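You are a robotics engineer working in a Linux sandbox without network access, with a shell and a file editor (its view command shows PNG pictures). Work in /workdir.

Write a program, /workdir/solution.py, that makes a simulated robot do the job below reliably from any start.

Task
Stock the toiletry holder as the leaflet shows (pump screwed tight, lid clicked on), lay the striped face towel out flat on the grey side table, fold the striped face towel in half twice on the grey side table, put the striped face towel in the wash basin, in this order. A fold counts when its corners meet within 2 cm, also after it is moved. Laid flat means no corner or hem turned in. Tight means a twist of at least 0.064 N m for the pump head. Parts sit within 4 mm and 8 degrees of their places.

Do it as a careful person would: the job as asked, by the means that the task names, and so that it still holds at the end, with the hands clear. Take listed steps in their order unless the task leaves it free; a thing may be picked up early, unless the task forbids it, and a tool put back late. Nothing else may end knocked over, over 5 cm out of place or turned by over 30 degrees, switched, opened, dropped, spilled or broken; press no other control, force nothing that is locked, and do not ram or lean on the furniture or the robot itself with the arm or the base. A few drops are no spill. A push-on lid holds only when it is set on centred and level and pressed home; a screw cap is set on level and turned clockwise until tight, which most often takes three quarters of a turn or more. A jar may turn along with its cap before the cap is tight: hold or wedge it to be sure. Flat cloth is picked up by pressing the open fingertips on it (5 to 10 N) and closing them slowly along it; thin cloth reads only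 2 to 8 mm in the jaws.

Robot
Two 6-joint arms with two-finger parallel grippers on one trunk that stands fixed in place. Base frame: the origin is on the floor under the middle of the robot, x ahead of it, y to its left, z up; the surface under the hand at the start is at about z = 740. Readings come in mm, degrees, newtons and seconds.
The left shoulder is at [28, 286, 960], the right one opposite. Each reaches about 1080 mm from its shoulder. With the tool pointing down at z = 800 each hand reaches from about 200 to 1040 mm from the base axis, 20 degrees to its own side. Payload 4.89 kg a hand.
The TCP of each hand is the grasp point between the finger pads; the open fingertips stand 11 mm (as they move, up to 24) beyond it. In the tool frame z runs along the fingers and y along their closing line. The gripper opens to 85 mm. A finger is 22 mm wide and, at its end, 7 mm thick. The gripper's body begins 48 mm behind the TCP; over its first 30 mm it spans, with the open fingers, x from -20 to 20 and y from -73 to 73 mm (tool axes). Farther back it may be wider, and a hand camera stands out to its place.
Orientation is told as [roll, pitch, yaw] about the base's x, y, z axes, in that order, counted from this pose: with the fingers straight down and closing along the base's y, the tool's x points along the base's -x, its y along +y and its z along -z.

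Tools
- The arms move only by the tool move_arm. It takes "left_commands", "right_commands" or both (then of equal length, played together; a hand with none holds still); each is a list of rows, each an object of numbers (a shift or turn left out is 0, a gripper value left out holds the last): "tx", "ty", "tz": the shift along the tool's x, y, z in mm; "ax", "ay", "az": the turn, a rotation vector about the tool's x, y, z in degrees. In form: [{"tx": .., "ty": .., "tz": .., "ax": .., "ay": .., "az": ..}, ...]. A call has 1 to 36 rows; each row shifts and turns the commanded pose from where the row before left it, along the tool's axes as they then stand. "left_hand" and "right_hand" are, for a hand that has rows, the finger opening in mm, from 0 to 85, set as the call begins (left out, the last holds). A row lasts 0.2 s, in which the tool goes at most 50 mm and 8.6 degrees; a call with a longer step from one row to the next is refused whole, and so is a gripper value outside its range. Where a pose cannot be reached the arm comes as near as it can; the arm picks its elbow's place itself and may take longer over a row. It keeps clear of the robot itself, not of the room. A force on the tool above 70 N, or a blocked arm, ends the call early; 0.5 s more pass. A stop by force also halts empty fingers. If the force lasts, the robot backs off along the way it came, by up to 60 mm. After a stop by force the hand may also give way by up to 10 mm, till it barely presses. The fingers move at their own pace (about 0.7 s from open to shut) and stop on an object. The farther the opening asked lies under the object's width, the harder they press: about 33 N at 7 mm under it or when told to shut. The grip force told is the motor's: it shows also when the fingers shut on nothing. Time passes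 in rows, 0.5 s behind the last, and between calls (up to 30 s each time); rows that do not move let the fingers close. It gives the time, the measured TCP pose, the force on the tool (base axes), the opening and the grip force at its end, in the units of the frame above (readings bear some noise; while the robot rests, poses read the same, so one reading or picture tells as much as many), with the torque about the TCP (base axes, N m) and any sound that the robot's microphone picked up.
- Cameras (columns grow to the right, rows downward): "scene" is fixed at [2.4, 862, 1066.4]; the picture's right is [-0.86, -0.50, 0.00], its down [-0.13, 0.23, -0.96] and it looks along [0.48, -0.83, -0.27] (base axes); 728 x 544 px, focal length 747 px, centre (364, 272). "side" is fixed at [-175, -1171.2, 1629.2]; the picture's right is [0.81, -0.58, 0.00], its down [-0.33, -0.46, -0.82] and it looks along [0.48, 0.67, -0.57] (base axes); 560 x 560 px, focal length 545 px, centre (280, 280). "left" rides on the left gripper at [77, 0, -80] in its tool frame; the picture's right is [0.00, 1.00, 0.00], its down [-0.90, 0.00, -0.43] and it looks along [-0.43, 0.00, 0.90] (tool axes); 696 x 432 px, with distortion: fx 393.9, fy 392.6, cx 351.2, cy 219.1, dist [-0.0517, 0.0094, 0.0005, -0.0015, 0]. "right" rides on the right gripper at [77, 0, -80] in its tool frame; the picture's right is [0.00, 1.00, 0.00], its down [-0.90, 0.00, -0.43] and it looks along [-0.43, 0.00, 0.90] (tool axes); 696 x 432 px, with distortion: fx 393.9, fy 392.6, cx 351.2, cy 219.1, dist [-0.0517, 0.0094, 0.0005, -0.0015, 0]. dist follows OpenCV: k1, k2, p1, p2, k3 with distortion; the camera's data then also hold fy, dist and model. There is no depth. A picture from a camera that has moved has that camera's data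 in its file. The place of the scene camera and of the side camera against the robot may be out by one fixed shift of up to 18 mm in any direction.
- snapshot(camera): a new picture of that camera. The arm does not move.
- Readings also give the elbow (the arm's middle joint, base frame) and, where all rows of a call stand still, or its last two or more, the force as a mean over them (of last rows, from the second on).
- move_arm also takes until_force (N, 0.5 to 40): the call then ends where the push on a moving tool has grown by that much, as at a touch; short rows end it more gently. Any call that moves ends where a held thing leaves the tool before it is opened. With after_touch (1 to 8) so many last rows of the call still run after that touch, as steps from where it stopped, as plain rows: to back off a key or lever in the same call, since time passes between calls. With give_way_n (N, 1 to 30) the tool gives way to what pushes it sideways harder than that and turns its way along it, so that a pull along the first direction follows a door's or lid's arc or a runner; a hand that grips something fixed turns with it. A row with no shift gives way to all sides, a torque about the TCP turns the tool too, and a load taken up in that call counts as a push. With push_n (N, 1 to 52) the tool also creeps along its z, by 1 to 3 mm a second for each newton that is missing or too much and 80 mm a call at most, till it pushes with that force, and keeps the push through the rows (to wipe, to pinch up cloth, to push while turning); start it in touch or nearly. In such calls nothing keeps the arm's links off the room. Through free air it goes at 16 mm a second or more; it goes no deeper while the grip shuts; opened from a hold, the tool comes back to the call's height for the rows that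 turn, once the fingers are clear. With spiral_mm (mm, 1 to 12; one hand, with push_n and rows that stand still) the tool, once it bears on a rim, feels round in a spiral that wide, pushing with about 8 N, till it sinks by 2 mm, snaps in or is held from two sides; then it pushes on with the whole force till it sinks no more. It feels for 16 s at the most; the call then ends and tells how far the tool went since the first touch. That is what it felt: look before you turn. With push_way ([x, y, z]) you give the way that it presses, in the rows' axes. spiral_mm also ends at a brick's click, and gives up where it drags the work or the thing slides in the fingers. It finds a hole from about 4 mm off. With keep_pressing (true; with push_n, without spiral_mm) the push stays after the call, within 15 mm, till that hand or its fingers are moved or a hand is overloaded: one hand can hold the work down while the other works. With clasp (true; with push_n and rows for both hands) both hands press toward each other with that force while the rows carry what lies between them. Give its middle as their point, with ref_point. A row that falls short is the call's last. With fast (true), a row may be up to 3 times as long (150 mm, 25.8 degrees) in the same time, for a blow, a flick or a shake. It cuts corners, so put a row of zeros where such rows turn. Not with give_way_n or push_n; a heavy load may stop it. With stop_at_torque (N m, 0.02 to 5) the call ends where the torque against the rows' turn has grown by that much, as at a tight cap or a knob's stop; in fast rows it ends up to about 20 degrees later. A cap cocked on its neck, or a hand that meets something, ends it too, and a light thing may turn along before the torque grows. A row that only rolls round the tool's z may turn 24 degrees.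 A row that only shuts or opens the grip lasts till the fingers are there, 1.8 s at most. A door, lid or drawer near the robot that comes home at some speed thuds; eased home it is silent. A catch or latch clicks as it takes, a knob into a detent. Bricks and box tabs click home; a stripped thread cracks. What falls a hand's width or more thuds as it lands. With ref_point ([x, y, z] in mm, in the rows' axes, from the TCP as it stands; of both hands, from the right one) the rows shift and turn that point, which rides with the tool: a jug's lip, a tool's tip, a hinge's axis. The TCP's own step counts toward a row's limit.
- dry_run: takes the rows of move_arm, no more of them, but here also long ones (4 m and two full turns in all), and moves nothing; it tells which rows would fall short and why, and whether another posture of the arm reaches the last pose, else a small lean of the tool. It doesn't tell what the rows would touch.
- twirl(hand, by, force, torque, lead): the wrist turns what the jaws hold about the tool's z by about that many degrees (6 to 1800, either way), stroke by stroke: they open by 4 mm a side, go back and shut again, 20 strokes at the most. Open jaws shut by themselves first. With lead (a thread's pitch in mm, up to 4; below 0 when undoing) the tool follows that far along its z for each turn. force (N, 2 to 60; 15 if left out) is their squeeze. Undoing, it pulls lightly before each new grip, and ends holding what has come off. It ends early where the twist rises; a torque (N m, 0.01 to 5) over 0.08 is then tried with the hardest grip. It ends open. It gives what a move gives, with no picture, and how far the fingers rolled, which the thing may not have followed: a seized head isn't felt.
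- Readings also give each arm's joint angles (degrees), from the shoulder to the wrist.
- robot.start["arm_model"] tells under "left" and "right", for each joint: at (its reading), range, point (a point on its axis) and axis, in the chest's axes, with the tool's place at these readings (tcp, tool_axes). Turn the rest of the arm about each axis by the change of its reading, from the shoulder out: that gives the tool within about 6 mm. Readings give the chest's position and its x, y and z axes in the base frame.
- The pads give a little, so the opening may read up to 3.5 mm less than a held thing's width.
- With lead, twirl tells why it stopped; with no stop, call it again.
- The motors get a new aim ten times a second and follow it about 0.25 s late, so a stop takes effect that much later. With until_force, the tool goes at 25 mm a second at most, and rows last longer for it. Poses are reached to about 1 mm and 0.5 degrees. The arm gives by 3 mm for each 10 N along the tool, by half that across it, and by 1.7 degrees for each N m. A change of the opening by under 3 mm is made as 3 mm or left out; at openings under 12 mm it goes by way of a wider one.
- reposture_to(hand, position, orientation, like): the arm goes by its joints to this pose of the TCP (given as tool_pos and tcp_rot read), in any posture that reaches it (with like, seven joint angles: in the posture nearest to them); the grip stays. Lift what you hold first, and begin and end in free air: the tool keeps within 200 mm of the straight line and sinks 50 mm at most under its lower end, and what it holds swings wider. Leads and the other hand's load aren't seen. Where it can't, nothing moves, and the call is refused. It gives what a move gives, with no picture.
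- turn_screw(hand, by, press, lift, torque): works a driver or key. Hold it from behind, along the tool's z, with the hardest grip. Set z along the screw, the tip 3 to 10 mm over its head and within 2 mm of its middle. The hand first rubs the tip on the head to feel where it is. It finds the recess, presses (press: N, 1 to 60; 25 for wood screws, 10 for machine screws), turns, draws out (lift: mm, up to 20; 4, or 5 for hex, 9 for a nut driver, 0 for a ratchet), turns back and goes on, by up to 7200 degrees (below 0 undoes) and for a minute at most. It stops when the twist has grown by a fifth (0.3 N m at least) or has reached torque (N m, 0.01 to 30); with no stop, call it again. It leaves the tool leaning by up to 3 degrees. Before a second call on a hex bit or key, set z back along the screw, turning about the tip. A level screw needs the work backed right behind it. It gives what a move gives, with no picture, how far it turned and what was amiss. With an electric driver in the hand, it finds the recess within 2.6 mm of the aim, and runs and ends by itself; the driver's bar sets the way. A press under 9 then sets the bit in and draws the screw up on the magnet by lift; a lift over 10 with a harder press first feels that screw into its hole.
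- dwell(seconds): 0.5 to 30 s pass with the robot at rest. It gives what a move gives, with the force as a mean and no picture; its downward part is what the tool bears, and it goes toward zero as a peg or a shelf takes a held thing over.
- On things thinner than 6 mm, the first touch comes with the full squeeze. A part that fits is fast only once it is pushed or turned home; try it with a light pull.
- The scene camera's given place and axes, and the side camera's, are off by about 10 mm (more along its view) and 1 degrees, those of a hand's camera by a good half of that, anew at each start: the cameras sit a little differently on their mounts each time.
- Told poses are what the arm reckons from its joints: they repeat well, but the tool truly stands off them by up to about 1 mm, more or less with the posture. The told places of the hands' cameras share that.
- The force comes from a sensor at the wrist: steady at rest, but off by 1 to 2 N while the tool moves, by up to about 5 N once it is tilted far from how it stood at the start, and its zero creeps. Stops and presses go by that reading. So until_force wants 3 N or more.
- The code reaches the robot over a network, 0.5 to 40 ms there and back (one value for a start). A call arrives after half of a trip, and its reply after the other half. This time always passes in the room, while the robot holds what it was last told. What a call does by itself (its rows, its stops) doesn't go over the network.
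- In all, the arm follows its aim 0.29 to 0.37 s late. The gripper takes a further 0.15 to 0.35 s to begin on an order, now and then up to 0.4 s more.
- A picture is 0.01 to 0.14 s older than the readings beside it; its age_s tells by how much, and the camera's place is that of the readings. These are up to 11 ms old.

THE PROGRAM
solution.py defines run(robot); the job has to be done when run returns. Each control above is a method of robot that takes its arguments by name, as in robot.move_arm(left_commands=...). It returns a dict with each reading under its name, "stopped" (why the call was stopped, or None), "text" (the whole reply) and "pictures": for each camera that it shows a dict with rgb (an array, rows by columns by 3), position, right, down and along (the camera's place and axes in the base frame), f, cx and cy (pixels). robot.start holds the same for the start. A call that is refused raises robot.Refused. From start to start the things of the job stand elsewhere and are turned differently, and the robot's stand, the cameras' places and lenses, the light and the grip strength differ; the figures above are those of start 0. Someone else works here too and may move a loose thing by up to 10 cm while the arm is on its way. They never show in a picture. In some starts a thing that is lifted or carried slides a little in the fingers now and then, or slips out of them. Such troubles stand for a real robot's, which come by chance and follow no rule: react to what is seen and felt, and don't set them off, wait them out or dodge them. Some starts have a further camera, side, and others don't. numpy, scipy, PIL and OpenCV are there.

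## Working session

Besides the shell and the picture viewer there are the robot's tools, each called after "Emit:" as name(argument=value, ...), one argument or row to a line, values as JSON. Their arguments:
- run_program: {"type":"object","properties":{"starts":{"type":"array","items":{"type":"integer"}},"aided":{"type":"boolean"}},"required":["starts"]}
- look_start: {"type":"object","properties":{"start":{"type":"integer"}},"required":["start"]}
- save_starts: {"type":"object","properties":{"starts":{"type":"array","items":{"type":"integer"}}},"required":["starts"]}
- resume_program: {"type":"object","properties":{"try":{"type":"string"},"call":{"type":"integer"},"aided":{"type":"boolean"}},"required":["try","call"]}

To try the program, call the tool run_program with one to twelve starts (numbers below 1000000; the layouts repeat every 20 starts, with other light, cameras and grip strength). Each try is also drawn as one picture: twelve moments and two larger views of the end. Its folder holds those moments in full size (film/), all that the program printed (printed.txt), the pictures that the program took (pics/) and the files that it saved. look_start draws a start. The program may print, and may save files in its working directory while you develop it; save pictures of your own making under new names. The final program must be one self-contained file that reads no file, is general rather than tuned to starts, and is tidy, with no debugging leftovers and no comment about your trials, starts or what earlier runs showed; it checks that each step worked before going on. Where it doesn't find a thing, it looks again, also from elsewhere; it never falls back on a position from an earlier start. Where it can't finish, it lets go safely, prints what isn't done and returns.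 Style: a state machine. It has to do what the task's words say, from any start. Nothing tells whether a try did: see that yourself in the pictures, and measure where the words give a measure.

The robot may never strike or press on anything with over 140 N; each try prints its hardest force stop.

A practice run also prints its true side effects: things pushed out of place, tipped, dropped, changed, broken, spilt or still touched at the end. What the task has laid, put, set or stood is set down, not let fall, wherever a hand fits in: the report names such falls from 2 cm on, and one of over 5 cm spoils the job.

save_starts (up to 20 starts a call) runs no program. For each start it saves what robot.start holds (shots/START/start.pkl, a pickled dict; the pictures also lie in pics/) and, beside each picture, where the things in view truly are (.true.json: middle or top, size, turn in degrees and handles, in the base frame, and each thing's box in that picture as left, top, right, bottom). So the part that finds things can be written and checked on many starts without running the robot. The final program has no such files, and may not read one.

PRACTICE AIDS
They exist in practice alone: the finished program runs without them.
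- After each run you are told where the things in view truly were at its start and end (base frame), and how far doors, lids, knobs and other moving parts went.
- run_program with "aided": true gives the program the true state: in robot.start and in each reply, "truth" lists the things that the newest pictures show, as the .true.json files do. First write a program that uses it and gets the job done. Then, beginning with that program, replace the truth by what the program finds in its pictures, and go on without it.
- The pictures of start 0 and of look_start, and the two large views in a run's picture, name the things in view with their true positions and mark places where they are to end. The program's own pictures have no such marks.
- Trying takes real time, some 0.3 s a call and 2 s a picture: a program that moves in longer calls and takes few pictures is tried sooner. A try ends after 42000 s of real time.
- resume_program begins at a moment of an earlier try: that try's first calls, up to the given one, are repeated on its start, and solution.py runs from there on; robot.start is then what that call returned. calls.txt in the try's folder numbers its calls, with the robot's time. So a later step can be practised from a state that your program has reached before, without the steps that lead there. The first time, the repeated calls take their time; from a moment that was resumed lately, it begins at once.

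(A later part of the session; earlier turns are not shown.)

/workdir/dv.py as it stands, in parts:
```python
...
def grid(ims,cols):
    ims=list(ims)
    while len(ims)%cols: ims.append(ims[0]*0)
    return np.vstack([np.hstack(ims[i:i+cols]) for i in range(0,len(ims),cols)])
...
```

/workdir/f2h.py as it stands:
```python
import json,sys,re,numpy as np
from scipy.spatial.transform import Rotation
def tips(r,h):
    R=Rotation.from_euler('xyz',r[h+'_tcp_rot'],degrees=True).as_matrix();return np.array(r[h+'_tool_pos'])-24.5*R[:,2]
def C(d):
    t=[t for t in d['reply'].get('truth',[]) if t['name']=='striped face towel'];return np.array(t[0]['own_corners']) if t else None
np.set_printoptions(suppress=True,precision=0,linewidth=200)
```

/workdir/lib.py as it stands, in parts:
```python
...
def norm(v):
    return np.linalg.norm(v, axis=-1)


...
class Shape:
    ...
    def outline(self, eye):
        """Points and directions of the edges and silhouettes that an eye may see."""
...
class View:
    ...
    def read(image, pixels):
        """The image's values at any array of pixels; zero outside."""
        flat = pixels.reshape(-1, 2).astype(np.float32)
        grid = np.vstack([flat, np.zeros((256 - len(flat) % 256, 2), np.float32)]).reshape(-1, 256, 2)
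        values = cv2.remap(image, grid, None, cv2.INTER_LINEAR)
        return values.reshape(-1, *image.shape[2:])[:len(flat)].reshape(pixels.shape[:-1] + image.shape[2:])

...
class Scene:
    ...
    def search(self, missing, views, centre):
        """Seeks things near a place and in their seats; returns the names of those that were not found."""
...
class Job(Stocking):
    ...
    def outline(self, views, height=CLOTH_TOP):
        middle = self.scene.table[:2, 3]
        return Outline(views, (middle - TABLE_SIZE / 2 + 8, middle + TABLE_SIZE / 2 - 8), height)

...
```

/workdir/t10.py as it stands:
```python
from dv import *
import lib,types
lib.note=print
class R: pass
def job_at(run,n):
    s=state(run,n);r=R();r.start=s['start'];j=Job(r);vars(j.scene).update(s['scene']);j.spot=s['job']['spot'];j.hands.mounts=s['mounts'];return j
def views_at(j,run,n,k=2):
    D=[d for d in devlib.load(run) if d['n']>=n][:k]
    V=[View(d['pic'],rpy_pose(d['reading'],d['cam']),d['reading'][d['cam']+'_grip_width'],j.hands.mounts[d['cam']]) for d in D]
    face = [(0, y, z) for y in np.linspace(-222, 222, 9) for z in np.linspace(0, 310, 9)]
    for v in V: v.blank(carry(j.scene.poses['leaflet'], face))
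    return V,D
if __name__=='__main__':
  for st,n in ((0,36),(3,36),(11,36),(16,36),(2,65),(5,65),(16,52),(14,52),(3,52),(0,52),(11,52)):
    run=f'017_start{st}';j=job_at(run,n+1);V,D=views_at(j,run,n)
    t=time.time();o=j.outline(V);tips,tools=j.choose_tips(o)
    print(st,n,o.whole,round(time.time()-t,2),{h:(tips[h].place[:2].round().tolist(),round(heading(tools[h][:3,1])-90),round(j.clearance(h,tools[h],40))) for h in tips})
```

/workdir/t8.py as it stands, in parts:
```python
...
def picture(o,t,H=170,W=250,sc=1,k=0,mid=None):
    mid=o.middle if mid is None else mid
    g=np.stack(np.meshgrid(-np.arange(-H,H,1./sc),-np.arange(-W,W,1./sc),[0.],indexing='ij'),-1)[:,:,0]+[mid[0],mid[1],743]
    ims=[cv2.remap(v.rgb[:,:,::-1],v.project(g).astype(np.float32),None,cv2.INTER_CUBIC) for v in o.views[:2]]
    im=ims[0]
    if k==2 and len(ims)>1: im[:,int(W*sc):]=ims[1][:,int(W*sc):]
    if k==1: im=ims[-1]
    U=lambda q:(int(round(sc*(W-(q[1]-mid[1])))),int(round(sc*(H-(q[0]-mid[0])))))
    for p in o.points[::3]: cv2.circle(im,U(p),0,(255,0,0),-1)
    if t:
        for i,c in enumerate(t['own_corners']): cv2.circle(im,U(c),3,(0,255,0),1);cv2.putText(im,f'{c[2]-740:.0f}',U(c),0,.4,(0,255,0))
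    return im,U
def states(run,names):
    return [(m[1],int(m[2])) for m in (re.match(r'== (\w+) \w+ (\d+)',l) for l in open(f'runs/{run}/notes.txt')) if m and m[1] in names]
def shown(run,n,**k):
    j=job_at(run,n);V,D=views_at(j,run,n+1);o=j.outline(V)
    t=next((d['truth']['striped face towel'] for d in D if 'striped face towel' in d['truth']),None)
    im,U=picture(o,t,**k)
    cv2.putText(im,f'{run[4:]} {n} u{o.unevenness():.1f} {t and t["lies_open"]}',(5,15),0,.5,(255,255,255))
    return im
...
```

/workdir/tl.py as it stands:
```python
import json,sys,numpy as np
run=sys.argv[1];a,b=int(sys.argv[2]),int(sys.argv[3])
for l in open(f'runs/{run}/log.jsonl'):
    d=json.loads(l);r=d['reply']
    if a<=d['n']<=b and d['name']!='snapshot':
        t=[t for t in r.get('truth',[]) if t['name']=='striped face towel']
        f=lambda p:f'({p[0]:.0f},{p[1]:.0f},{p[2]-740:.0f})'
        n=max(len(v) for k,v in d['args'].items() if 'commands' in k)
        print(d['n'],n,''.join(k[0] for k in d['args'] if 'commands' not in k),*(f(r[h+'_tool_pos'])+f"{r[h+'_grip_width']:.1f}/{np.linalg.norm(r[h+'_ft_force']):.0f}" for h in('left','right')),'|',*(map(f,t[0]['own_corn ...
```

View /workdir/v/a.png

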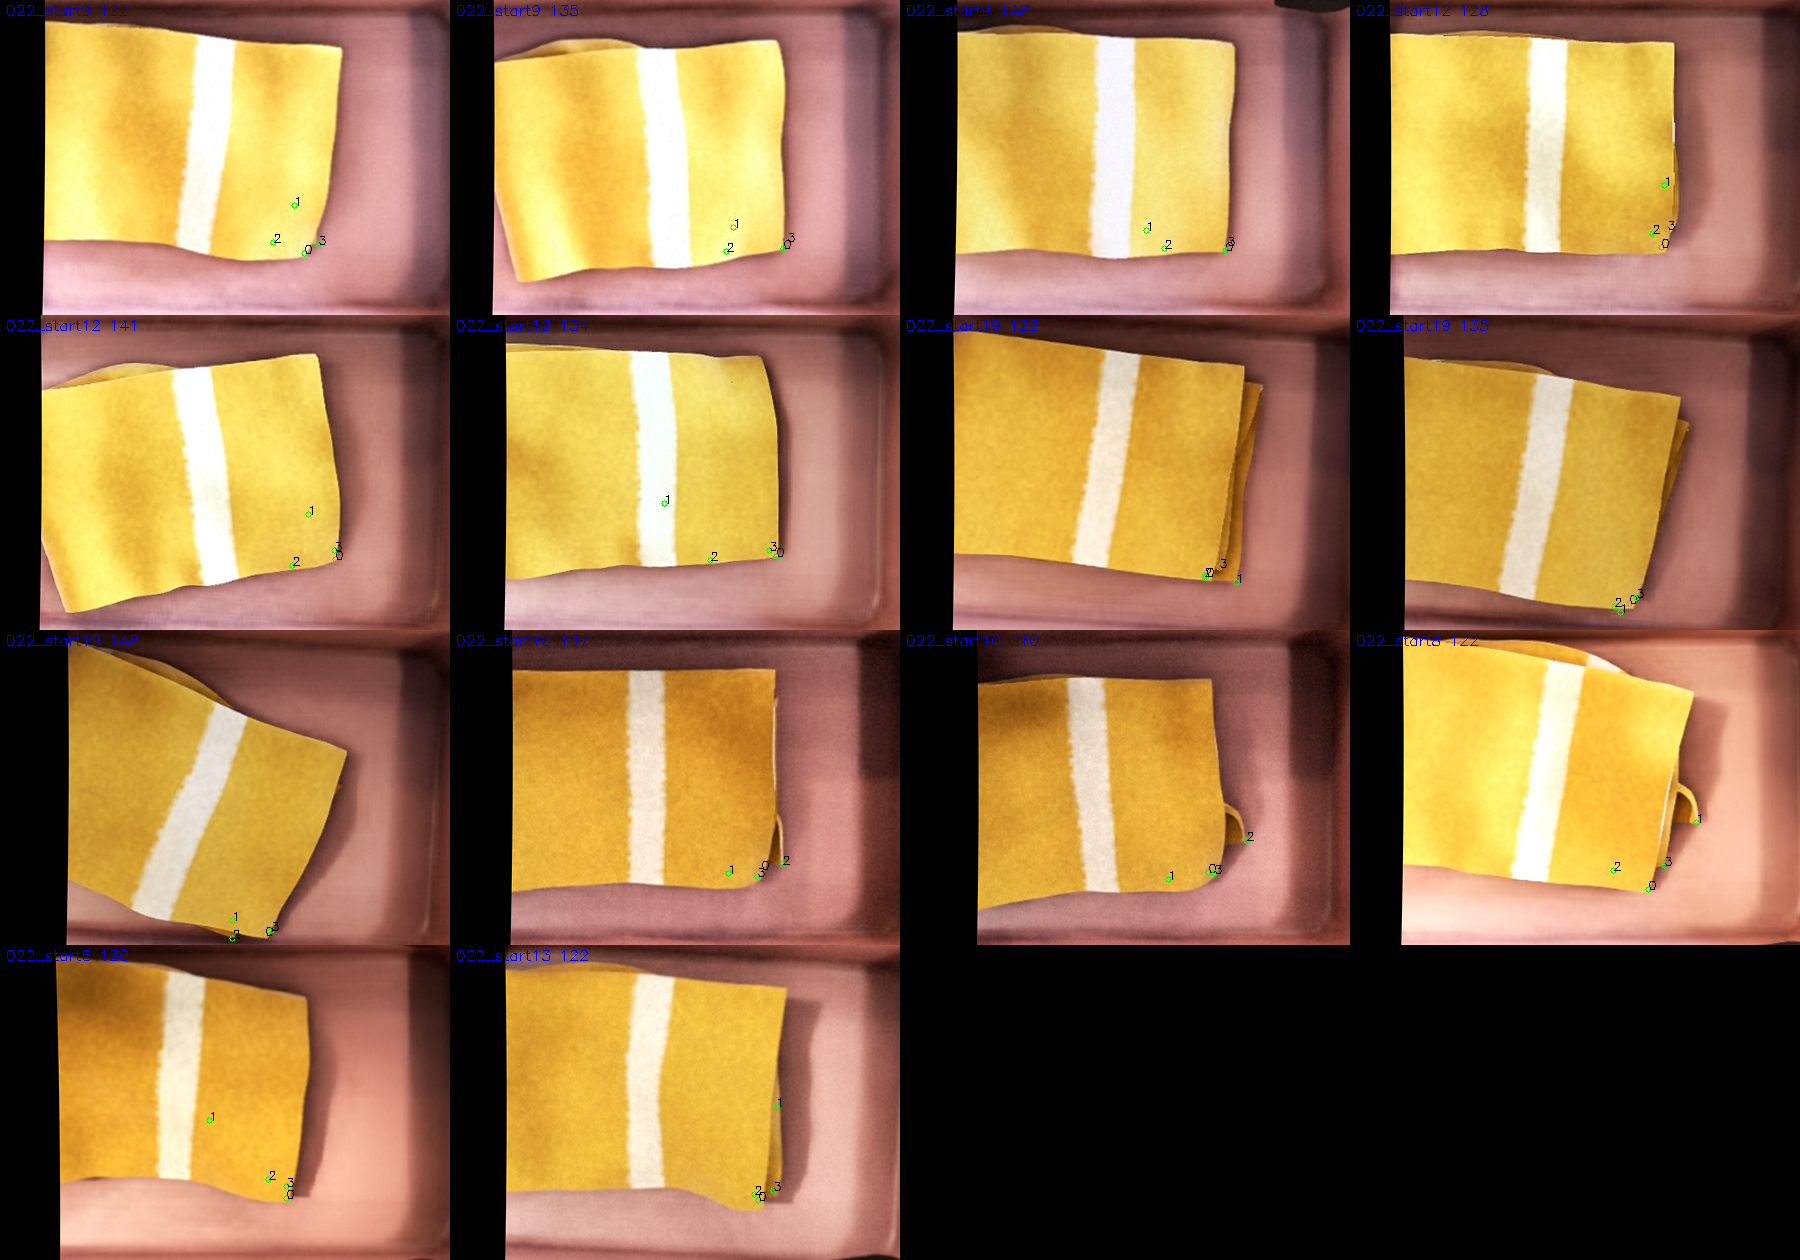

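```bash
cd /workdir; export OMP_NUM_THREADS=1 OPENBLAS_NUM_THREADS=1; cat > sw.py <<'E'
import json,sys,re,numpy as np
from f2h import *
def axes(r,h): return Rotation.from_euler('xyz',r[h+'_tcp_rot'],degrees=True).as_matrix()
for st in sys.argv[2:]:
    run=f'runs/{sys.argv[1]}_start{st}';N=open(run+'/notes.txt').read();L=[d for d in map(json.loads,open(run+'/log.jsonl'))]
    m=re.search(r'== stow \w+ (\d+)',N)
    if not m: continue
    ms=[d for d in L if d['n']>int(m[1]) and d['name']=='move_arm'];order=None
    for k,d in enumerate(ms):
        if d['args'].get('right_hand')==0:
            o=next((i for i in range(k+1,len(ms)) if 'right_hand' in ms[i]['args']),None)
            if o is None or o+1>=len(ms) or C(ms[o+1]) is None or C(ms[k-1]) is None: continue
            c0=C(ms[k-1]);r=ms[k-1]['reply'];A=axes(r,'right')
            if order is None: order=np.argsort(c0[:,2])
            def fr(r):
                A=axes(r,'right');out=-A[:,1]*[1,1,0];out/=np.linalg.norm(out);return np.array([out,np.cross([0,0,1],out),[0,0,1]])
            F0=fr(r);t0=np.array(r['right_tool_pos'])-19*A[:,2]+A[:,1]*r['right_grip_width']/2
            r1=ms[o-1]['reply'];F1=fr(r1);t1=tips(r1,'right');a=(c0[order]-t0)@F0.T;b=(C(ms[o+1])[order]-t1)@F1.T;h=(C(ms[o-1])[order]-t1)@F1.T
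            print(st,f"o{r['right_grip_width']:.0f} w{d['reply']['right_grip_width']:.0f}/{r1['right_grip_width']:.0f} h{t1[2]-740:.0f} F{r1['right_ft_force'][2]:.0f}",'d',a[:,0],'held',h[:,0],h[:,2],'land',b[:,0],'chg',b[:,0]-a[:,0],'side',a[:,1].mean().round(),b[:,1]-a[:,1])
E
python sw.py 019 2 3 4 5 7 8 14 16 17; python sw.py 022 9 12 19 10 8 6 13
```

```text
2 o51 w9/8 h22 F0 d [45. 37. 39. 32.] held [39. 18. 16.  8.] [-14.  23.  31.  31.] land [39. 40. 38. 28.] chg [-6.  3. -1. -5.] side -64.0 [13.  8.  5. -3.]
2 o50 w14/9 h27 F0 d [41. 41. 38. 27.] held [28. 18. 16. 12.] [ 4. 19. 23. 27.] land [49. 37. 32. 26.] chg [ 8. -5. -6. -2.] side -63.0 [6. 6. 4. 2.]
3 o60 w16/14 h23 F2 d [47. 53. 54. 45.] held [ 22.  19.  16. -19.] [ 6. 13. 28. 41.] land [66. 51. 48. 38.] chg [19. -2. -6. -8.] side -54.0 [2. 8. 5. 1.]
3 o61 w13/11 h27 F2 d [53. 37. 34. 23.] held [38. 10.  5. -1.] [ 0. 16. 25. 30.] land [45. 26. 29. 22.] chg [ -8. -12.  -5.  -1.] side -62.0 [-2. -2.  4.  1.]
5 o85 w17/17 h21 F6 d [115. 112. 112. 113.] held [16. 26. 37. 40.] [-17. -12. -12.  -5.] land [16. 26. 38. 44.] chg [-98. -85. -73. -68.] side 89.0 [9. 7. 8. 7.]
5 o60 w16/14 h27 F2 d [60. 64. 51. 42.] held [45. 53. 30. 16.] [-17.  18.  23.  31.] land [50. 60. 34. 26.] chg [-10.  -3. -16. -16.] side -72.0 [-18.   1.  -5.  -4.]
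7 o70 w17/16 h25 F11 d [103. 102. 104. 107.] held [10. 31. 36. 40.] [-22. -20. -17. -12.] land [10. 34. 43. 48.] chg [-92. -68. -61. -59.] side 60.0 [4. 3. 2. 4.]
7 o71 w17/14 h27 F3 d [53. 66. 75. 61.] held [42. 38. 38. 26.] [20. 45. 57. 54.] land [60. 64. 66. 52.] chg [ 6. -2. -9. -9.] side -51.0 [-38.  -5. -14. -11.]
8 o60 w9/8 h22 F0 d [47. 50. 51. 42.] held [ 1.  5. 31. 19.] [-20.  -4.  16.  32.] land [ 2.  5. 41. 35.] chg [-45. -45.  -9.  -7.] side -60.0 [-35. -31.  -1.  -2.]
8 o61 w10/9 h26 F2 d [12. 15. 51. 45.] held [34. 37. 18. 12.] [-19.  -3.  33.  38.] land [29. 35. 42. 37.] chg [17. 21. -8. -7.] side -76.0 [30. 39. 10.  8.]
9 o71 w12/9 h34 F-0 d [46. 63. 51. 56.] held [29. 26. 15. 30.] [-21. -16.  -7.  22.] land [26. 42. 12. 33.] chg [-20. -21. -39. -23.] side -63.0 [31.  0.  6. -3.]
9 o70 w11/10 h33 F-0 d [43. 58. 31. 52.] held [20. 38. 25. 50.] [-26. -10.  -1.  27.] land [20. 56. 15. 53.] chg [-23.  -2. -16.   0.] side -51.0 [-12.  -5.  -5.  -1.]
9 o71 w12/12 h33 F-1 d [29. 61. 21. 57.] held [-7. 22. 13. 32.] [-26. -21.  -5.  -5.] land [-5. 49.  7. 48.] chg [-34. -12. -14.  -9.] side -55.0 [-5. -2. -0. -2.]
12 o60 w10/8 h32 F4 d [43. 49. 51. 45.] held [31. 30. 37. 25.] [-6. -3.  7. 17.] land [35. 27. 37. 33.] chg [ -9. -21. -14. -11.] side -61.0 [43. 12. 14.  3.]
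12 o60 w10/9 h33 F3 d [55. 42. 51. 45.] held [15. 26. 44. 40.] [-5.  0.  9. 17.] land [32. 21. 49. 50.] chg [-23. -21.  -2.   5.] side -47.0 [-10.  -5.   2.   6.]
12 o61 w9/7 h32 F2 d [35. 19. 48. 49.] held [-33.   3.  32.  39.] [-25. -18. -14.  19.] land [-33.  -2.  37.  42.] chg [-68. -21. -11.  -6.] side -49.0 [5. 1. 0. 1.]
19 o70 w17/12 h35 F6 d [56. 59. 64. 54.] held [37. 32. 29. 20.] [-19. -11.   1.  35.] land [58. 37. 46. 38.] chg [  2. -22. -18. -16.] side -63.0 [-2. -1.  0. -4.]
19 o71 w12/12 h33 F5 d [59. 37. 47. 38.] held [24. 17. 32. 29.] [-26. -16.  -4.   7.] land [17. 13. 27. 22.] chg [-43. -25. -20. -16.] side -86.0 [-0. -0.  0.  2.]
19 o71 w18/13 h34 F4 d [35. 30. 45. 40.] held [-6. -5. 19. 17.] [-28. -26. -27. -16.] land [-9. -8. 17. 14.] chg [-44. -39. -27. -27.] side -103.0 [21.  6.  5.  7.]
10 o60 w9/7 h33 F2 d [31. 36. 51. 40.] held [27.  9. 28. 26.] [-14.  -7.  -9.   5.] land [46. 10. 32. 29.] chg [ 15. -26. -19. -11.] side -62.0 [12.  2.  6.  4.]
10 o60 w12/10 h32 F2 d [50. 16. 38. 35.] held [46.  5. 35. 37.] [ -9. -17.  -9.  -4.] land [55.  3. 30. 34.] chg [  5. -13.  -8.  -1.] side -65.0 [26.  5.  9. 11.]
8 o61 w11/8 h28 F1 d [38. 49. 38. 42.] held [50. 22.  3. 22.] [ -2. -21. -16.   5.] land [56. 34.  0. 23.] chg [ 18. -15. -38. -19.] side -66.0 [44.  5. 11. -3.]
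6 o44 w15/7 h30 F-1 d [20. 29. 33. 24.] held [-35.  11.  21.  17.] [-23. -23. -19.   1.] land [-35.   3.  15.  15.] chg [-55. -26. -18.  -9.] side -61.0 [51.  7.  3. -5.]
13 o61 w11/9 h29 F5 d [37. 45. 54. 46.] held [41. 29. 24.  5.] [-6.  8. 10. 36.] land [44. 32. 45. 35.] chg [  7. -13.  -9. -11.] side -62.0 [66.  1.  4. -4.]
```

```bash
cd /workdir; export OMP_NUM_THREADS=1 OPENBLAS_NUM_THREADS=1; cat > t18.py <<'E'
from t8 import *
lib.note=lambda *a:None
ims=[]
for a in sys.argv[2:]:
    st,i=a.split(':');run=f'{sys.argv[1]}_start{st}';n=states(run,('spread',))[int(i)][1]
    j=job_at(run,n);V,D=views_at(j,run,n+1);o=j.outline(V)
    t=next((d['truth']['striped face towel'] for d in D if 'striped face towel' in d['truth']),None)
    sc=2.0 if i=='0' else 1.2;o.points=o.points[::3]
    im,U=picture(o,None,H=190/sc,W=300/sc,sc=sc,k=1)
    for k,c in enumerate(t['own_corners']): cv2.circle(im,U(c),3,(0,255,0),1);cv2.putText(im,f'{k}',U(c),0,.6,(0,255,0),2)
    cv2.putText(im,a,(5,15),0,.5,(255,255,255));ims.append(cv2.resize(im,(600,380)))
cv2.imwrite('v/a.png',grid(ims,3))
E
python t18.py 022 10:0 15:0 9:0 10:1 15:1 0:1 10:2 15:2 11:1
```

```text
(no output)
```

View /workdir/v/a.png

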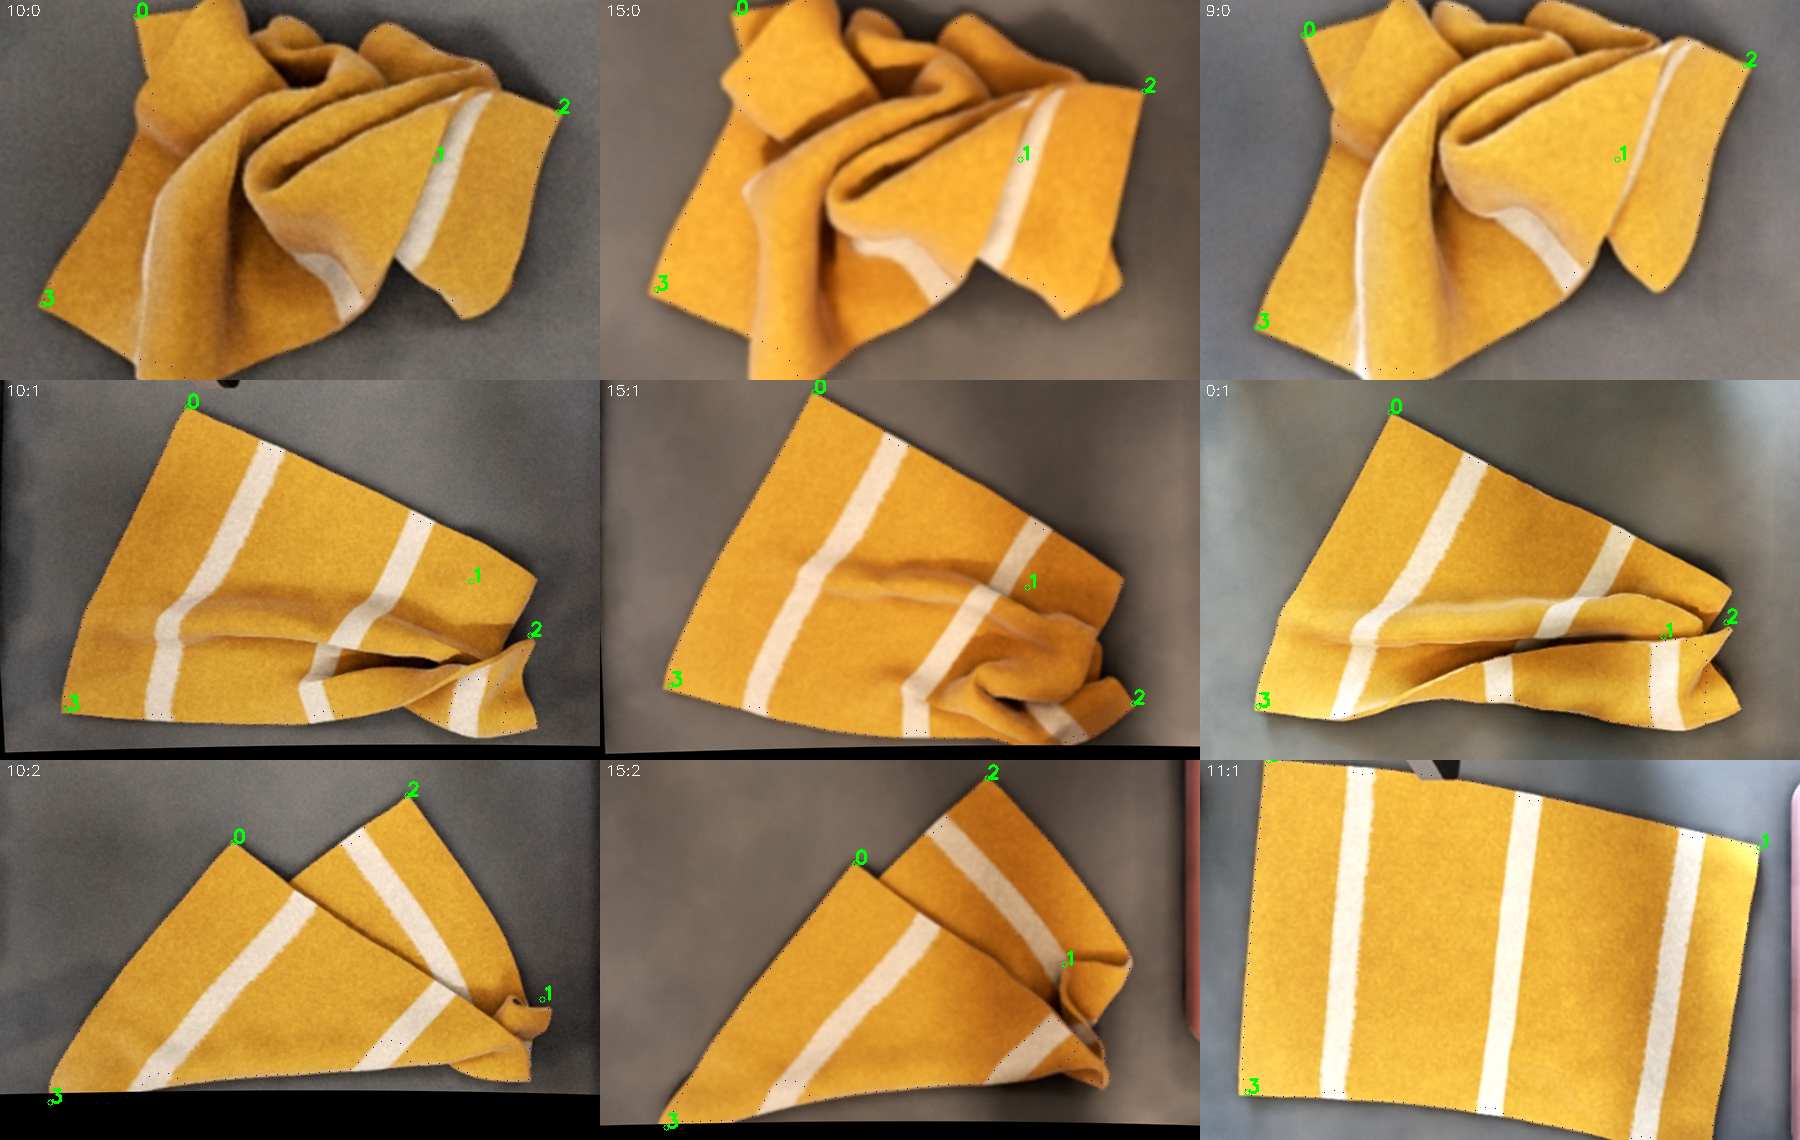

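```bash
cd /workdir; export OMP_NUM_THREADS=1 OPENBLAS_NUM_THREADS=1; for s in 1 11 18; do echo "-- $s"; grep -vE "^  (find|track|stretched|misfit)|mapped" runs/022_start$s/notes.txt | sed -n 3,34p | cut -c1-200; done; grep -h "70\.\|stopped" runs/022_start15/notes.txt | grep -i stop | head -3; grep -i "force" runs/022_start15/calls.txt | head
```

```text
-- 1
  basin [ 470.88 -450.77  740.89] 6.060885498282039 0.4722195792072718
  room [ 444.   -140.22  740.  ] -76.7814234393897 -76.7814234393897
  pushed None [0.1 0.9 0.3]
== spread None 34 51.6
  towel True 31147.5 [[372.3, -6.1], [394.6, -218.8], [507.7, -246.7], [532.0, -18.2]] 147.4
  tips [(399.0, -216.0, 17, False), (508.0, -244.0, 118, False), (531.0, -22.0, -120, False), (372.0, -6.0, -53, True)]
  chosen {'left': (372.0, -6.0, 37), 'right': (508.0, -244.0, -62)} ['right']
  hover left [0.7 0.2]
  hover right [-1.4 -2.1]
  pinched [(2.4, [1.3, -1.6, -0.6]), (2.8, [0.1, 0.0, 3.7])]
== lay None 44 62.5
  taut 374 [-0.3 -1.9  0.4] [ 0.1  2.6 -0.4] 2.4 2.8
  let go [(2.4, [310.1, 45.0, 771.4], [0.1, -0.3, 1.2]), (2.8, [349.4, -322.3, 772.8], [0.9, 1.2, 0.3])]
  >> lay (579,38,3) (471,-348,3) (246,-335,3) (301,51,11) spread 500
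== spread None 49 78.3
  towel True 109325.0 [[300.0, 55.5], [245.7, -336.7], [481.5, -371.9], [580.6, 39.8]] 32.6
  tips [(248.0, -335.0, 36, False), (482.0, -370.0, 114, False), (581.0, 40.0, -139, True), (300.0, 55.0, -41, True)]
  chosen {'left': (581.0, 40.0, -229), 'right': (482.0, -370.0, -141)} []
  hover left [-2.2 -0.8]
  hover right [-4.8  2.6]
  pinched [(2.0, [0.3, -0.5, -0.2]), (3.6, [-0.3, 1.0, 0.2])]
== lay None 64 95.0
  taut 386 [-1.1  0.3 -0.8] [-0.2 -0.1 -0.3] 0.0 3.2
  >> lay (596,-112,31) (619,-324,269) (701,-329,76) (508,-162,11) spread 255
== trail None 65 98.3
  trail [np.float64(0.0), np.float64(0.0), np.float64(0.1), inf]
  let go [(3.2, [351.8, -302.6, 810.0], [0.3, 0.3, 0.2])]
  >> trail (477,-124,3) (315,-324,14) (466,-250,3) (510,82,3) spread 450
== spread None 71 111.5
  towel True 54245.0 [[468.8, 101.0], [311.2, -326.9], [436.1, -300.7], [512.8, 82.3]] 129.4
  tips [(311.0, -327.0, 54, True), (438.0, -300.0, 131, False), (513.0, 82.0, -153, True), (464.0, 99.0, -70, False), (283.0, -114.0, -14, False)]
  chosen {'left': (513.0, 82.0, 27), 'right': (438.0, -300.0, -49)} ['left', 'right']
-- 11
  basin [ 405.69 -345.71  739.54] -1.21901028323116 0.42871574513201427
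  room [441.5  -96.06 740.  ] -149.38703765428505 -114.29299048339016
  pushed None [0.3 0.5 0.2]
== spread bottle 34 56.7
  towel True 30860.0 [[371.6, 94.7], [396.0, -113.7], [506.4, -145.6], [531.2, 82.4]] 149.6
  tips [(398.0, -111.0, 12, False), (506.0, -144.0, 118, False), (530.0, 79.0, -121, False), (372.0, 95.0, -53, True)]
  chosen {'left': (372.0, 95.0, 37), 'right': (506.0, -144.0, -62)} ['right']
  hover left [ 0.7 -0.9]
  hover right [ 0.3 -1.7]
  pinched [(2.3, [1.5, -1.4, -0.8]), (2.9, [0.2, 0.5, 3.1])]
== lay bottle 44 68.2
  taut 374 [ 0.2 -1.4 -0.5] [-0.5  3.3 -1.4] 2.3 2.9
  let go [(2.3, [307.8, 88.2, 770.9], [0.4, -1.0, 0.6]), (2.9, [347.7, -279.8, 772.0], [-0.3, 1.2, 0.5])]
  >> lay (577,81,3) (504,-328,3) (239,-285,3) (300,99,9) spread 498
== spread bottle 50 89.6
  towel True 110060.0 [[298.2, 102.3], [238.8, -285.2], [503.3, -328.6], [578.5, 83.2]] 19.1
  tips [(239.0, -285.0, 33, True), (502.0, -324.0, 126, False), (578.0, 83.0, -139, True), (298.0, 102.0, -44, True)]
  chosen {'left': (239.0, -285.0, -237)} []
  hover left [ 0.4 -0.5]
  pinched [(0.0, [20.0, 37.0, 143.2])]
  let go [(0.0, [264.5, -245.3, 910.0], [0.0, 0.1, 0.2])]
!! a corner was missed
== spread bottle 66 107.4
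  towel True 109996.5 [[298.1, 102.3], [238.4, -285.2], [503.5, -327.7], [578.5, 83.4]] 19.4
  tips [(238.0, -285.0, 36, True), (503.0, -322.0, 131, False), (579.0, 83.0, -139, True), (298.0, 102.0, -44, True)]
  chosen {'left': (298.0, 102.0, 76)} []
  hover left [ 2.3 -0.6]
  pinched [(2.9, [1.7, -0.4, -1.0])]
== trail bottle 78 122.6
  trail [np.float64(0.0), np.float64(0.0), np.float64(0.0), np.float64(0.0)]
  let go [(2.3, [331.3, 98.6, 772.3], [0.4, -0.6, 0.4])]
  >> trail (376,-61,3) (502,-312,3) (402,-94,3) (320,100,9) spread 450
-- 18
  basin [ 427.37 -417.84  740.49] -7.752767737891852 0.42631983064317885
  room [436.   -94.93 740.  ] -64.4185086401148 -64.4185086401148
  pushed None [-0.2  0.8  0.1]
== spread bottle 34 51.0
  towel True 31773.0 [[385.2, 62.3], [398.1, -137.6], [505.3, -186.8], [542.8, 38.3]] 156.1
  tips [(505.0, -184.0, 115, False), (541.0, 35.0, -121, False), (385.0, 62.0, -60, True)]
  chosen {'left': (385.0, 62.0, 30), 'right': (505.0, -184.0, -65)} ['right']
  hover left [ 1.9 -0.6]
  hover right [-0.6 -1.4]
  pinched [(3.2, [1.2, -1.2, -0.5]), (4.0, [1.1, 0.6, 3.6])]
== lay bottle 44 61.7
  taut 398 [ 0.7 -1.9  0.6] [-0.3  1.7 -0.5] 2.4 4.0
  let go [(2.4, [300.0, 101.8, 772.7], [0.3, -0.9, 0.4]), (4.0, [343.2, -290.1, 771.0], [0.5, 0.6, 1.4])]
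  >> lay (566,107,3) (523,-307,4) (281,-278,41) (288,107,9) spread 479
== spread bottle 50 83.2
  towel True 107613.5 [[285.7, 110.0], [267.9, -286.9], [525.0, -309.6], [567.4, 108.8]] 20.6
  tips [(268.0, -284.0, 40, False), (524.0, -308.0, 128, False), (567.0, 109.0, -136, True), (286.0, 110.0, -39, True)]
  chosen {'left': (567.0, 109.0, -226), 'right': (524.0, -308.0, -142)} []
  hover left [-1.3 -0.8]
  hover right [0.7 0. ]
  pinched [(2.4, [-0.8, -2.7, -0.5]), (3.2, [0.0, 1.0, -0.8])]
== lay bottle 62 96.9
  taut 413 [ 0.  -2.3  1.2] [-0.4  2.4 -0.1] 2.0 3.2
  >> lay (286,91,4) (302,-299,12) (556,-323,3) (562,95,3) spread 494
== trail bottle 66 111.5
  trail [np.float64(0.0), np.float64(0.0), np.float64(0.0), np.float64(0.5)]
  let go [(3.2, [326.6, -289.8, 771.1], [-0.1, 0.2, 1.0])]
  >> trail (459,-65,3) (317,-295,18) (375,-192,3) (547,87,3) spread 446
== spread bottle 73 128.3
  towel True 53252.0 [[442.2, 102.3], [309.0, -303.4], [402.2, -292.5], [549.7, 88.5]] 141.4
  tips [(312.0, -300.0, 44, False), (550.0, 89.0, -141, True), (441.0, 99.0, -65, False)]
  chosen {'left': (441.0, 99.0, 25), 'right': (312.0, -300.0, -136)} ['right']
```

```bash
cd /workdir; export OMP_NUM_THREADS=1 OPENBLAS_NUM_THREADS=1; ls runs | cut -d_ -f1 | sort | uniq -c | tr '\n' ' '; for r in runs/016_* runs/017_* runs/018_*; do echo "$r $(grep -m1 chosen $r/notes.txt | cut -c1-100) $(grep -m1 pinched $r/notes.txt| cut -c1-80) $(grep -m1 taut $r/notes.txt | cut -c1-12)"; done; grep -n "70\|stopped" runs/022_start15/printed.txt | head; python - <<'E'
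import json
for l in open('runs/022_start15/log.jsonl'):
    d=json.loads(l);s=d['reply'].get('stopped')
    if s and 'grown' not in s and 'touch' not in s: print(d['n'],s[:150],d['reply']['left_tool_pos'],d['reply']['right_tool_pos'],d['reply']['left_ft_force'],d['reply']['right_ft_force'])
E
```

```text
      1 002       1 003       4 004       1 005       8 006      12 007       2 008       1 009       1 010       1 011       1 012       4 013      12 014      12 015       1 016      12 017      12 018      12 019       1 020       1 021      12 022 runs/016_start0    pinched [(2.9, [0.1, -1.7, -0.9]), (0.0, [0.4, 0.8, 2.5])] 
runs/017_start0    pinched [(3.2, [0.5, -1.5, 3.8]), (4.9, [0.6, -0.6, 5.0])]   taut 379 [
runs/017_start1    pinched [(2.8, [1.1, -0.8, -0.9]), (3.6, [-0.1, 1.9, -0.5])] 
runs/017_start11    pinched [(2.3, [1.2, -1.5, -2.3]), (2.3, [-0.5, 0.6, -1.2])]   taut 430 [
runs/017_start14    pinched [(3.2, [-0.6, 0.0, 4.7]), (3.6, [-0.2, -1.0, 3.0])]   taut 359 [
runs/017_start16    pinched [(2.4, [0.5, -1.2, -1.9]), (2.8, [-0.3, 2.3, -2.6])]   taut 401 [
runs/017_start17    pinched [(1.3, [1.0, -0.6, 3.3]), (4.0, [1.7, 0.5, 2.7])] 
runs/017_start2    pinched [(0.0, [0.5, 0.2, 3.1]), (4.1, [0.6, 0.5, 2.8])]   taut 389 [
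runs/017_start3    pinched [(3.2, [-0.2, 0.2, 4.1]), (4.1, [0.1, 0.9, 4.7])]   taut 373 [
runs/017_start4    pinched [(2.9, [0.9, -1.3, -0.2]), (0.0, [-0.5, 0.6, -0.5])] 
runs/017_start5    pinched [(0.0, [0.2, -0.3, 3.1]), (4.0, [0.5, -0.1, 2.2])]   taut 416 [
runs/017_start7    pinched [(3.1, [-0.4, -0.4, 3.8]), (4.5, [-0.4, -0.2, 4.0])] 
runs/017_start8    pinched [(2.0, [0.3, -0.2, -2.4]), (2.4, [-1.0, 2.4, -2.3])] 
runs/018_start0   chosen {'left': (434.0, 32.0, 22), 'right': (534.0, -224.0, 29)}   pinched [(2.9, [1.4, -1.3, -0.8]), (2.3, [0.2, 0.7, 1.8])]   taut 233 [
runs/018_start1   chosen {'left': (372.0, -6.0, 38), 'right': (508.0, -244.0, -61)}   pinched [(2.4, [1.3, -1.4, -0.5]), (2.8, [0.1, 0.2, 3.9])]   taut 370 [
runs/018_start11   chosen {'left': (372.0, 95.0, 37), 'right': (507.0, -143.0, -61)}   pinched [(2.3, [0.4, -1.3, -0.7]), (2.9, [-0.1, 0.8, 3.9])]   taut 371 [
runs/018_start14   chosen {'left': (500.0, 138.0, 33), 'right': (633.0, -103.0, -60)}   pinched [(2.4, [1.8, -0.9, -0.8]), (2.8, [0.0, -0.7, 1.2])]   taut 376 [
runs/018_start16   chosen {'left': (395.0, 159.0, 29), 'right': (523.0, -87.0, -65)}   pinched [(3.1, [0.7, -1.0, -0.4]), (3.5, [0.1, 0.3, 3.6])]   taut 377 [
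runs/018_start17   chosen {'left': (521.0, 82.0, 37), 'right': (652.0, -161.0, -69)}   pinched [(2.9, [1.1, -2.0, -0.1]), (3.2, [0.1, -0.4, 4.2])]   taut 369 [
runs/018_start2   chosen {'left': (417.0, 101.0, 29), 'right': (530.0, -144.0, -71)}   pinched [(2.2, [0.7, -0.6, -1.1]), (3.3, [-0.2, -0.0, 4.1])]   taut 380 [
runs/018_start3   chosen {'left': (506.0, 85.0, 19), 'right': (618.0, -164.0, -44)}   pinched [(2.7, [0.4, -1.7, -0.7]), (3.5, [0.1, 0.9, 1.3])]   taut 381 [
runs/018_start4   chosen {'left': (508.0, 38.0, 31), 'right': (643.0, -200.0, -57)}   pinched [(3.1, [1.4, -1.4, 0.4]), (3.1, [0.9, -0.5, 3.2])]   taut 377 [
runs/018_start5   chosen {'left': (461.0, 171.0, 27), 'right': (578.0, -81.0, -66)}   pinched [(2.8, [0.1, -1.3, -0.6]), (3.2, [0.5, 0.8, 2.8])]   taut 373 [
runs/018_start7   chosen {'left': (441.0, 38.0, 27), 'right': (575.0, -200.0, -61)}   pinched [(2.8, [0.3, -0.9, -0.3]), (3.5, [0.1, -0.4, 1.6])]   taut 380 [
runs/018_start8   chosen {'left': (450.0, 60.0, -238), 'right': (579.0, -185.0, -62)}   pinched [(3.6, [0.8, 0.5, 4.0]), (4.1, [-0.2, 0.1, 4.7])]   taut 367 [
42 stopped in row 9 (right hand): the force on the tool changed by as much as was asked; the commanded pose now lies on the row's line, as far along as t [413.4, 74.8, 770.2] [503.7, -154.3, 767.3] [1.0, 0.0, 0.4] [0.4, -0.7, 2.7]
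47 stopped in row 26 (left hand): the force on the tool changed by as much as was asked; the commanded pose now lies on the row's line, as far along as t [675.5, 94.0, 1048.3] [676.6, -277.6, 1048.5] [0.4, -2.3, 0.6] [-0.9, 1.9, -0.1]
68 stopped in row 13 (left hand): the force on the tool changed by as much as was asked; the commanded pose now lies on the row's line, as far along as t [676.2, 115.3, 1048.6] [675.7, -297.7, 1047.9] [0.6, -2.3, 0.1] [-0.5, 2.4, -0.3]
87 stopped in row 1 (right hand): the force on the tool passed its limit at 70 N (the readings are from after the stop); the commanded pose is now the me [299.4, 49.5, 763.6] [343.1, -298.9, 764.3] [-0.6, -0.3, 0.9] [4.6, 0.4, 0.0]
89 stopped in row 22 (left hand): the force on the tool changed by as much as was asked; the commanded pose now lies on the row's line, as far along as t [674.5, 129.0, 1048.6] [676.2, -312.2, 1050.6] [0.2, -2.5, 0.5] [-0.6, 2.1, -0.6]
107 stopped in row 13 (left hand): the force on the tool changed by as much as was asked; the commanded pose now lies on the row's line, as far along as t [675.2, 109.0, 1049.4] [675.4, -290.4, 1048.8] [1.1, -2.9, -0.6] [-0.4, 1.9, -0.4]
128 stopped in row 7 (left hand): the force on the tool changed by as much as was asked; the commanded pose now lies on the row's line, as far along as th [674.4, 106.9, 1048.0] [676.3, -288.4, 1045.8] [0.8, -2.1, -0.2] [-0.5, 2.5, -0.6]
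142 stopped in row 9 (right hand): the force on the tool changed by as much as was asked; the commanded pose now lies on the row's line, as far along as t [347.8, 92.9, 770.6] [357.4, -306.7, 765.8] [0.4, -0.8, 0.5] [-0.9, -0.3, 2.4]
147 stopped in row 6 (right hand): the force on the tool changed by as much as was asked; the commanded pose now lies on the row's line, as far along as t [675.9, 107.8, 1046.6] [676.3, -290.2, 1046.3] [-0.3, -1.1, 0.3] [-0.1, 1.2, -1.1]
148 stopped in row 3 (left hand): the force on the tool changed by as much as was asked; the commanded pose now lies on the row's line, as far along as th [675.7, 109.7, 1046.5] [675.9, -292.1, 1046.8] [0.6, -2.5, -0.2] [0.5, 2.2, 0.2]
```

```bash
cd /workdir; export OMP_NUM_THREADS=1 OPENBLAS_NUM_THREADS=1; python tl.py 022_start15 82 88 | cut -c1-200; python tl.py 022_start18 63 66 | cut -c1-230;  python tl.py 022_start1 58 65 | cut -c1-230; python - <<'E'
import json
for l in open('runs/022_start18/log.jsonl'):
    d=json.loads(l)
    if d['n']==66: print(d['reply']['text'][:600])
E
python f2.py 022 8 6 9 10 12 13 19; grep -h "mate\|== fold" runs/022_start{6,9,10}/notes.txt
```

```text
84 2  (298,50,68)40.3/1 (342,-298,68)40.3/1 | (515,-99,3) (431,-273,38) (586,-209,3) (295,59,16) 
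85 9 u (299,50,26)40.3/1 (344,-299,26)40.3/1 | (515,-99,3) (430,-294,38) (586,-209,3) (295,59,16) 
86 3 p (299,50,22)40.3/4 (344,-299,22)40.3/7 | (515,-99,3) (430,-296,37) (586,-209,3) (295,59,16) 
87 1 plr (299,50,24)20.9/1 (343,-299,24)4.1/5 | (515,-99,3) (416,-326,16) (586,-209,3) (297,55,24) row 1 (right hand): the force on the tool passe
88 16  (676,73,309)4.1/1 (674,-255,311)4.1/1 | (758,-87,126) (718,-221,255) (690,-229,53) (680,79,311) 
63 14  (619,96,307)2.0/0 (618,-285,307)3.2/1 | (618,94,284) (617,-283,285) (581,-327,41) (598,78,7) 
64 22 u (620,112,308)2.0/3 (620,-302,308)3.2/2 | (618,110,285) (618,-300,286) (596,-332,40) (601,77,11) row 8 (left hand): the force on the tool change
65 36  (338,110,58)2.0/2 (338,-300,61)3.2/1 | (337,108,35) (337,-299,39) (573,-331,3) (595,86,3) 
66 2  (302,110,31)0.0/1 (303,-301,34)3.2/0 | (286,91,4) (302,-299,12) (556,-323,3) (562,95,3) row 2 (left hand): the held thing left the tool
58 10 flr (576,37,157)40.0/2 (478,-365,157)40.4/1 | (579,38,3) (471,-348,3) (246,-335,3) (301,51,11) 
61 2  (573,34,71)40.0/1 (473,-363,72)40.4/1 | (579,38,3) (471,-348,3) (246,-335,3) (301,51,11) 
62 9 u (574,36,30)40.0/2 (473,-363,30)40.4/1 | (579,38,3) (471,-348,3) (246,-335,3) (301,51,11) 
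63 3 p (574,34,27)40.0/2 (473,-363,26)40.8/8 | (579,38,3) (471,-348,3) (246,-335,3) (301,51,11) 
64 1 plr (574,34,27)2.0/8 (473,-361,27)3.6/7 | (571,32,4) (474,-354,1) (252,-343,3) (311,58,11) 
65 14  (624,52,300)0.0/1 (622,-334,299)3.2/0 | (596,-112,31) (619,-324,269) (701,-329,76) (508,-162,11) row 14 (left hand): the held thing left the too
time: 111.5
left_tool_pos: [301.7, 110.3, 771.1]
left_tcp_rot: [0.1, -0.1, 59.9]
left_ft_force: [0.5, -1.1, 0.8]
left_moment: [0.18, 0.07, 0.01]
left_grip_width: 0.0
left_grip_force: 24.4
left_joint angles: [32.2, 14.9, 0.0, 140.9, 155.7, 90.1, 92.1]
left_elbow: [149.1, 356.0, 1371.0]
right_tool_pos: [303.0, -301.1, 774.4]
right_tcp_rot: [-0.3, 0.1, -60.0]
right_ft_force: [0.2, 0.2, 0.3]
right_moment: [0.0, 0.04, -0.07]
right_grip_width: 3.2
right_grip_force: 30.4
right_joint angles: [-3.5, 0.2, 0.0, 159.6, 159.5, 90.1, 56.5]
right_elbow: [61.8, -413.1, 1385.0]
left joints allow a turn about t
== fold_long bottle 71 113.2
  mate left [396.78 216.11] 44 [11.7   0.16]
  mate right [ 386.42 -195.81] 45 [16.11  0.21]
== fold_short bottle 87 133.1
  mate left [ 399.57 -203.79] 42 [ 0.12 17.55]
== fold_long bottle 73 122.4
  mate left [384.   214.24] 49 [16.07  0.31]
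  mate right [ 381.36 -200.26] 46 [17.69  0.34]
== fold_short bottle 89 141.5
  mate left [ 398.42 -205.9 ] 42 [-0.12 16.13]
== fold_long bottle 148 232.2
  mate left [389.05 213.17] 42 [18.4   0.49]
  mate right [ 390.25 -203.08] 46 [18.96  0.51]
== fold_short bottle 164 252.4
  mate left [ 408.38 -207.93] 43 [-0.29 13.69]Traceback (most recent call last):
  File "/workdir/f2.py", line 11, in <module>
    a,b=int(m[1]),int(m[6]);seen=np.array(eval(m[2]));hov=np.fromstring(m[3],sep=' ');mate=np.fromstring(m[4],sep=' ')+np.fromstring(m[5],sep=' ')
                                                                                           ~~~~~~~~~~~~~^^^^^^^^^^^^^^
ValueError: string or file could not be read to its end due to unmatched data
```

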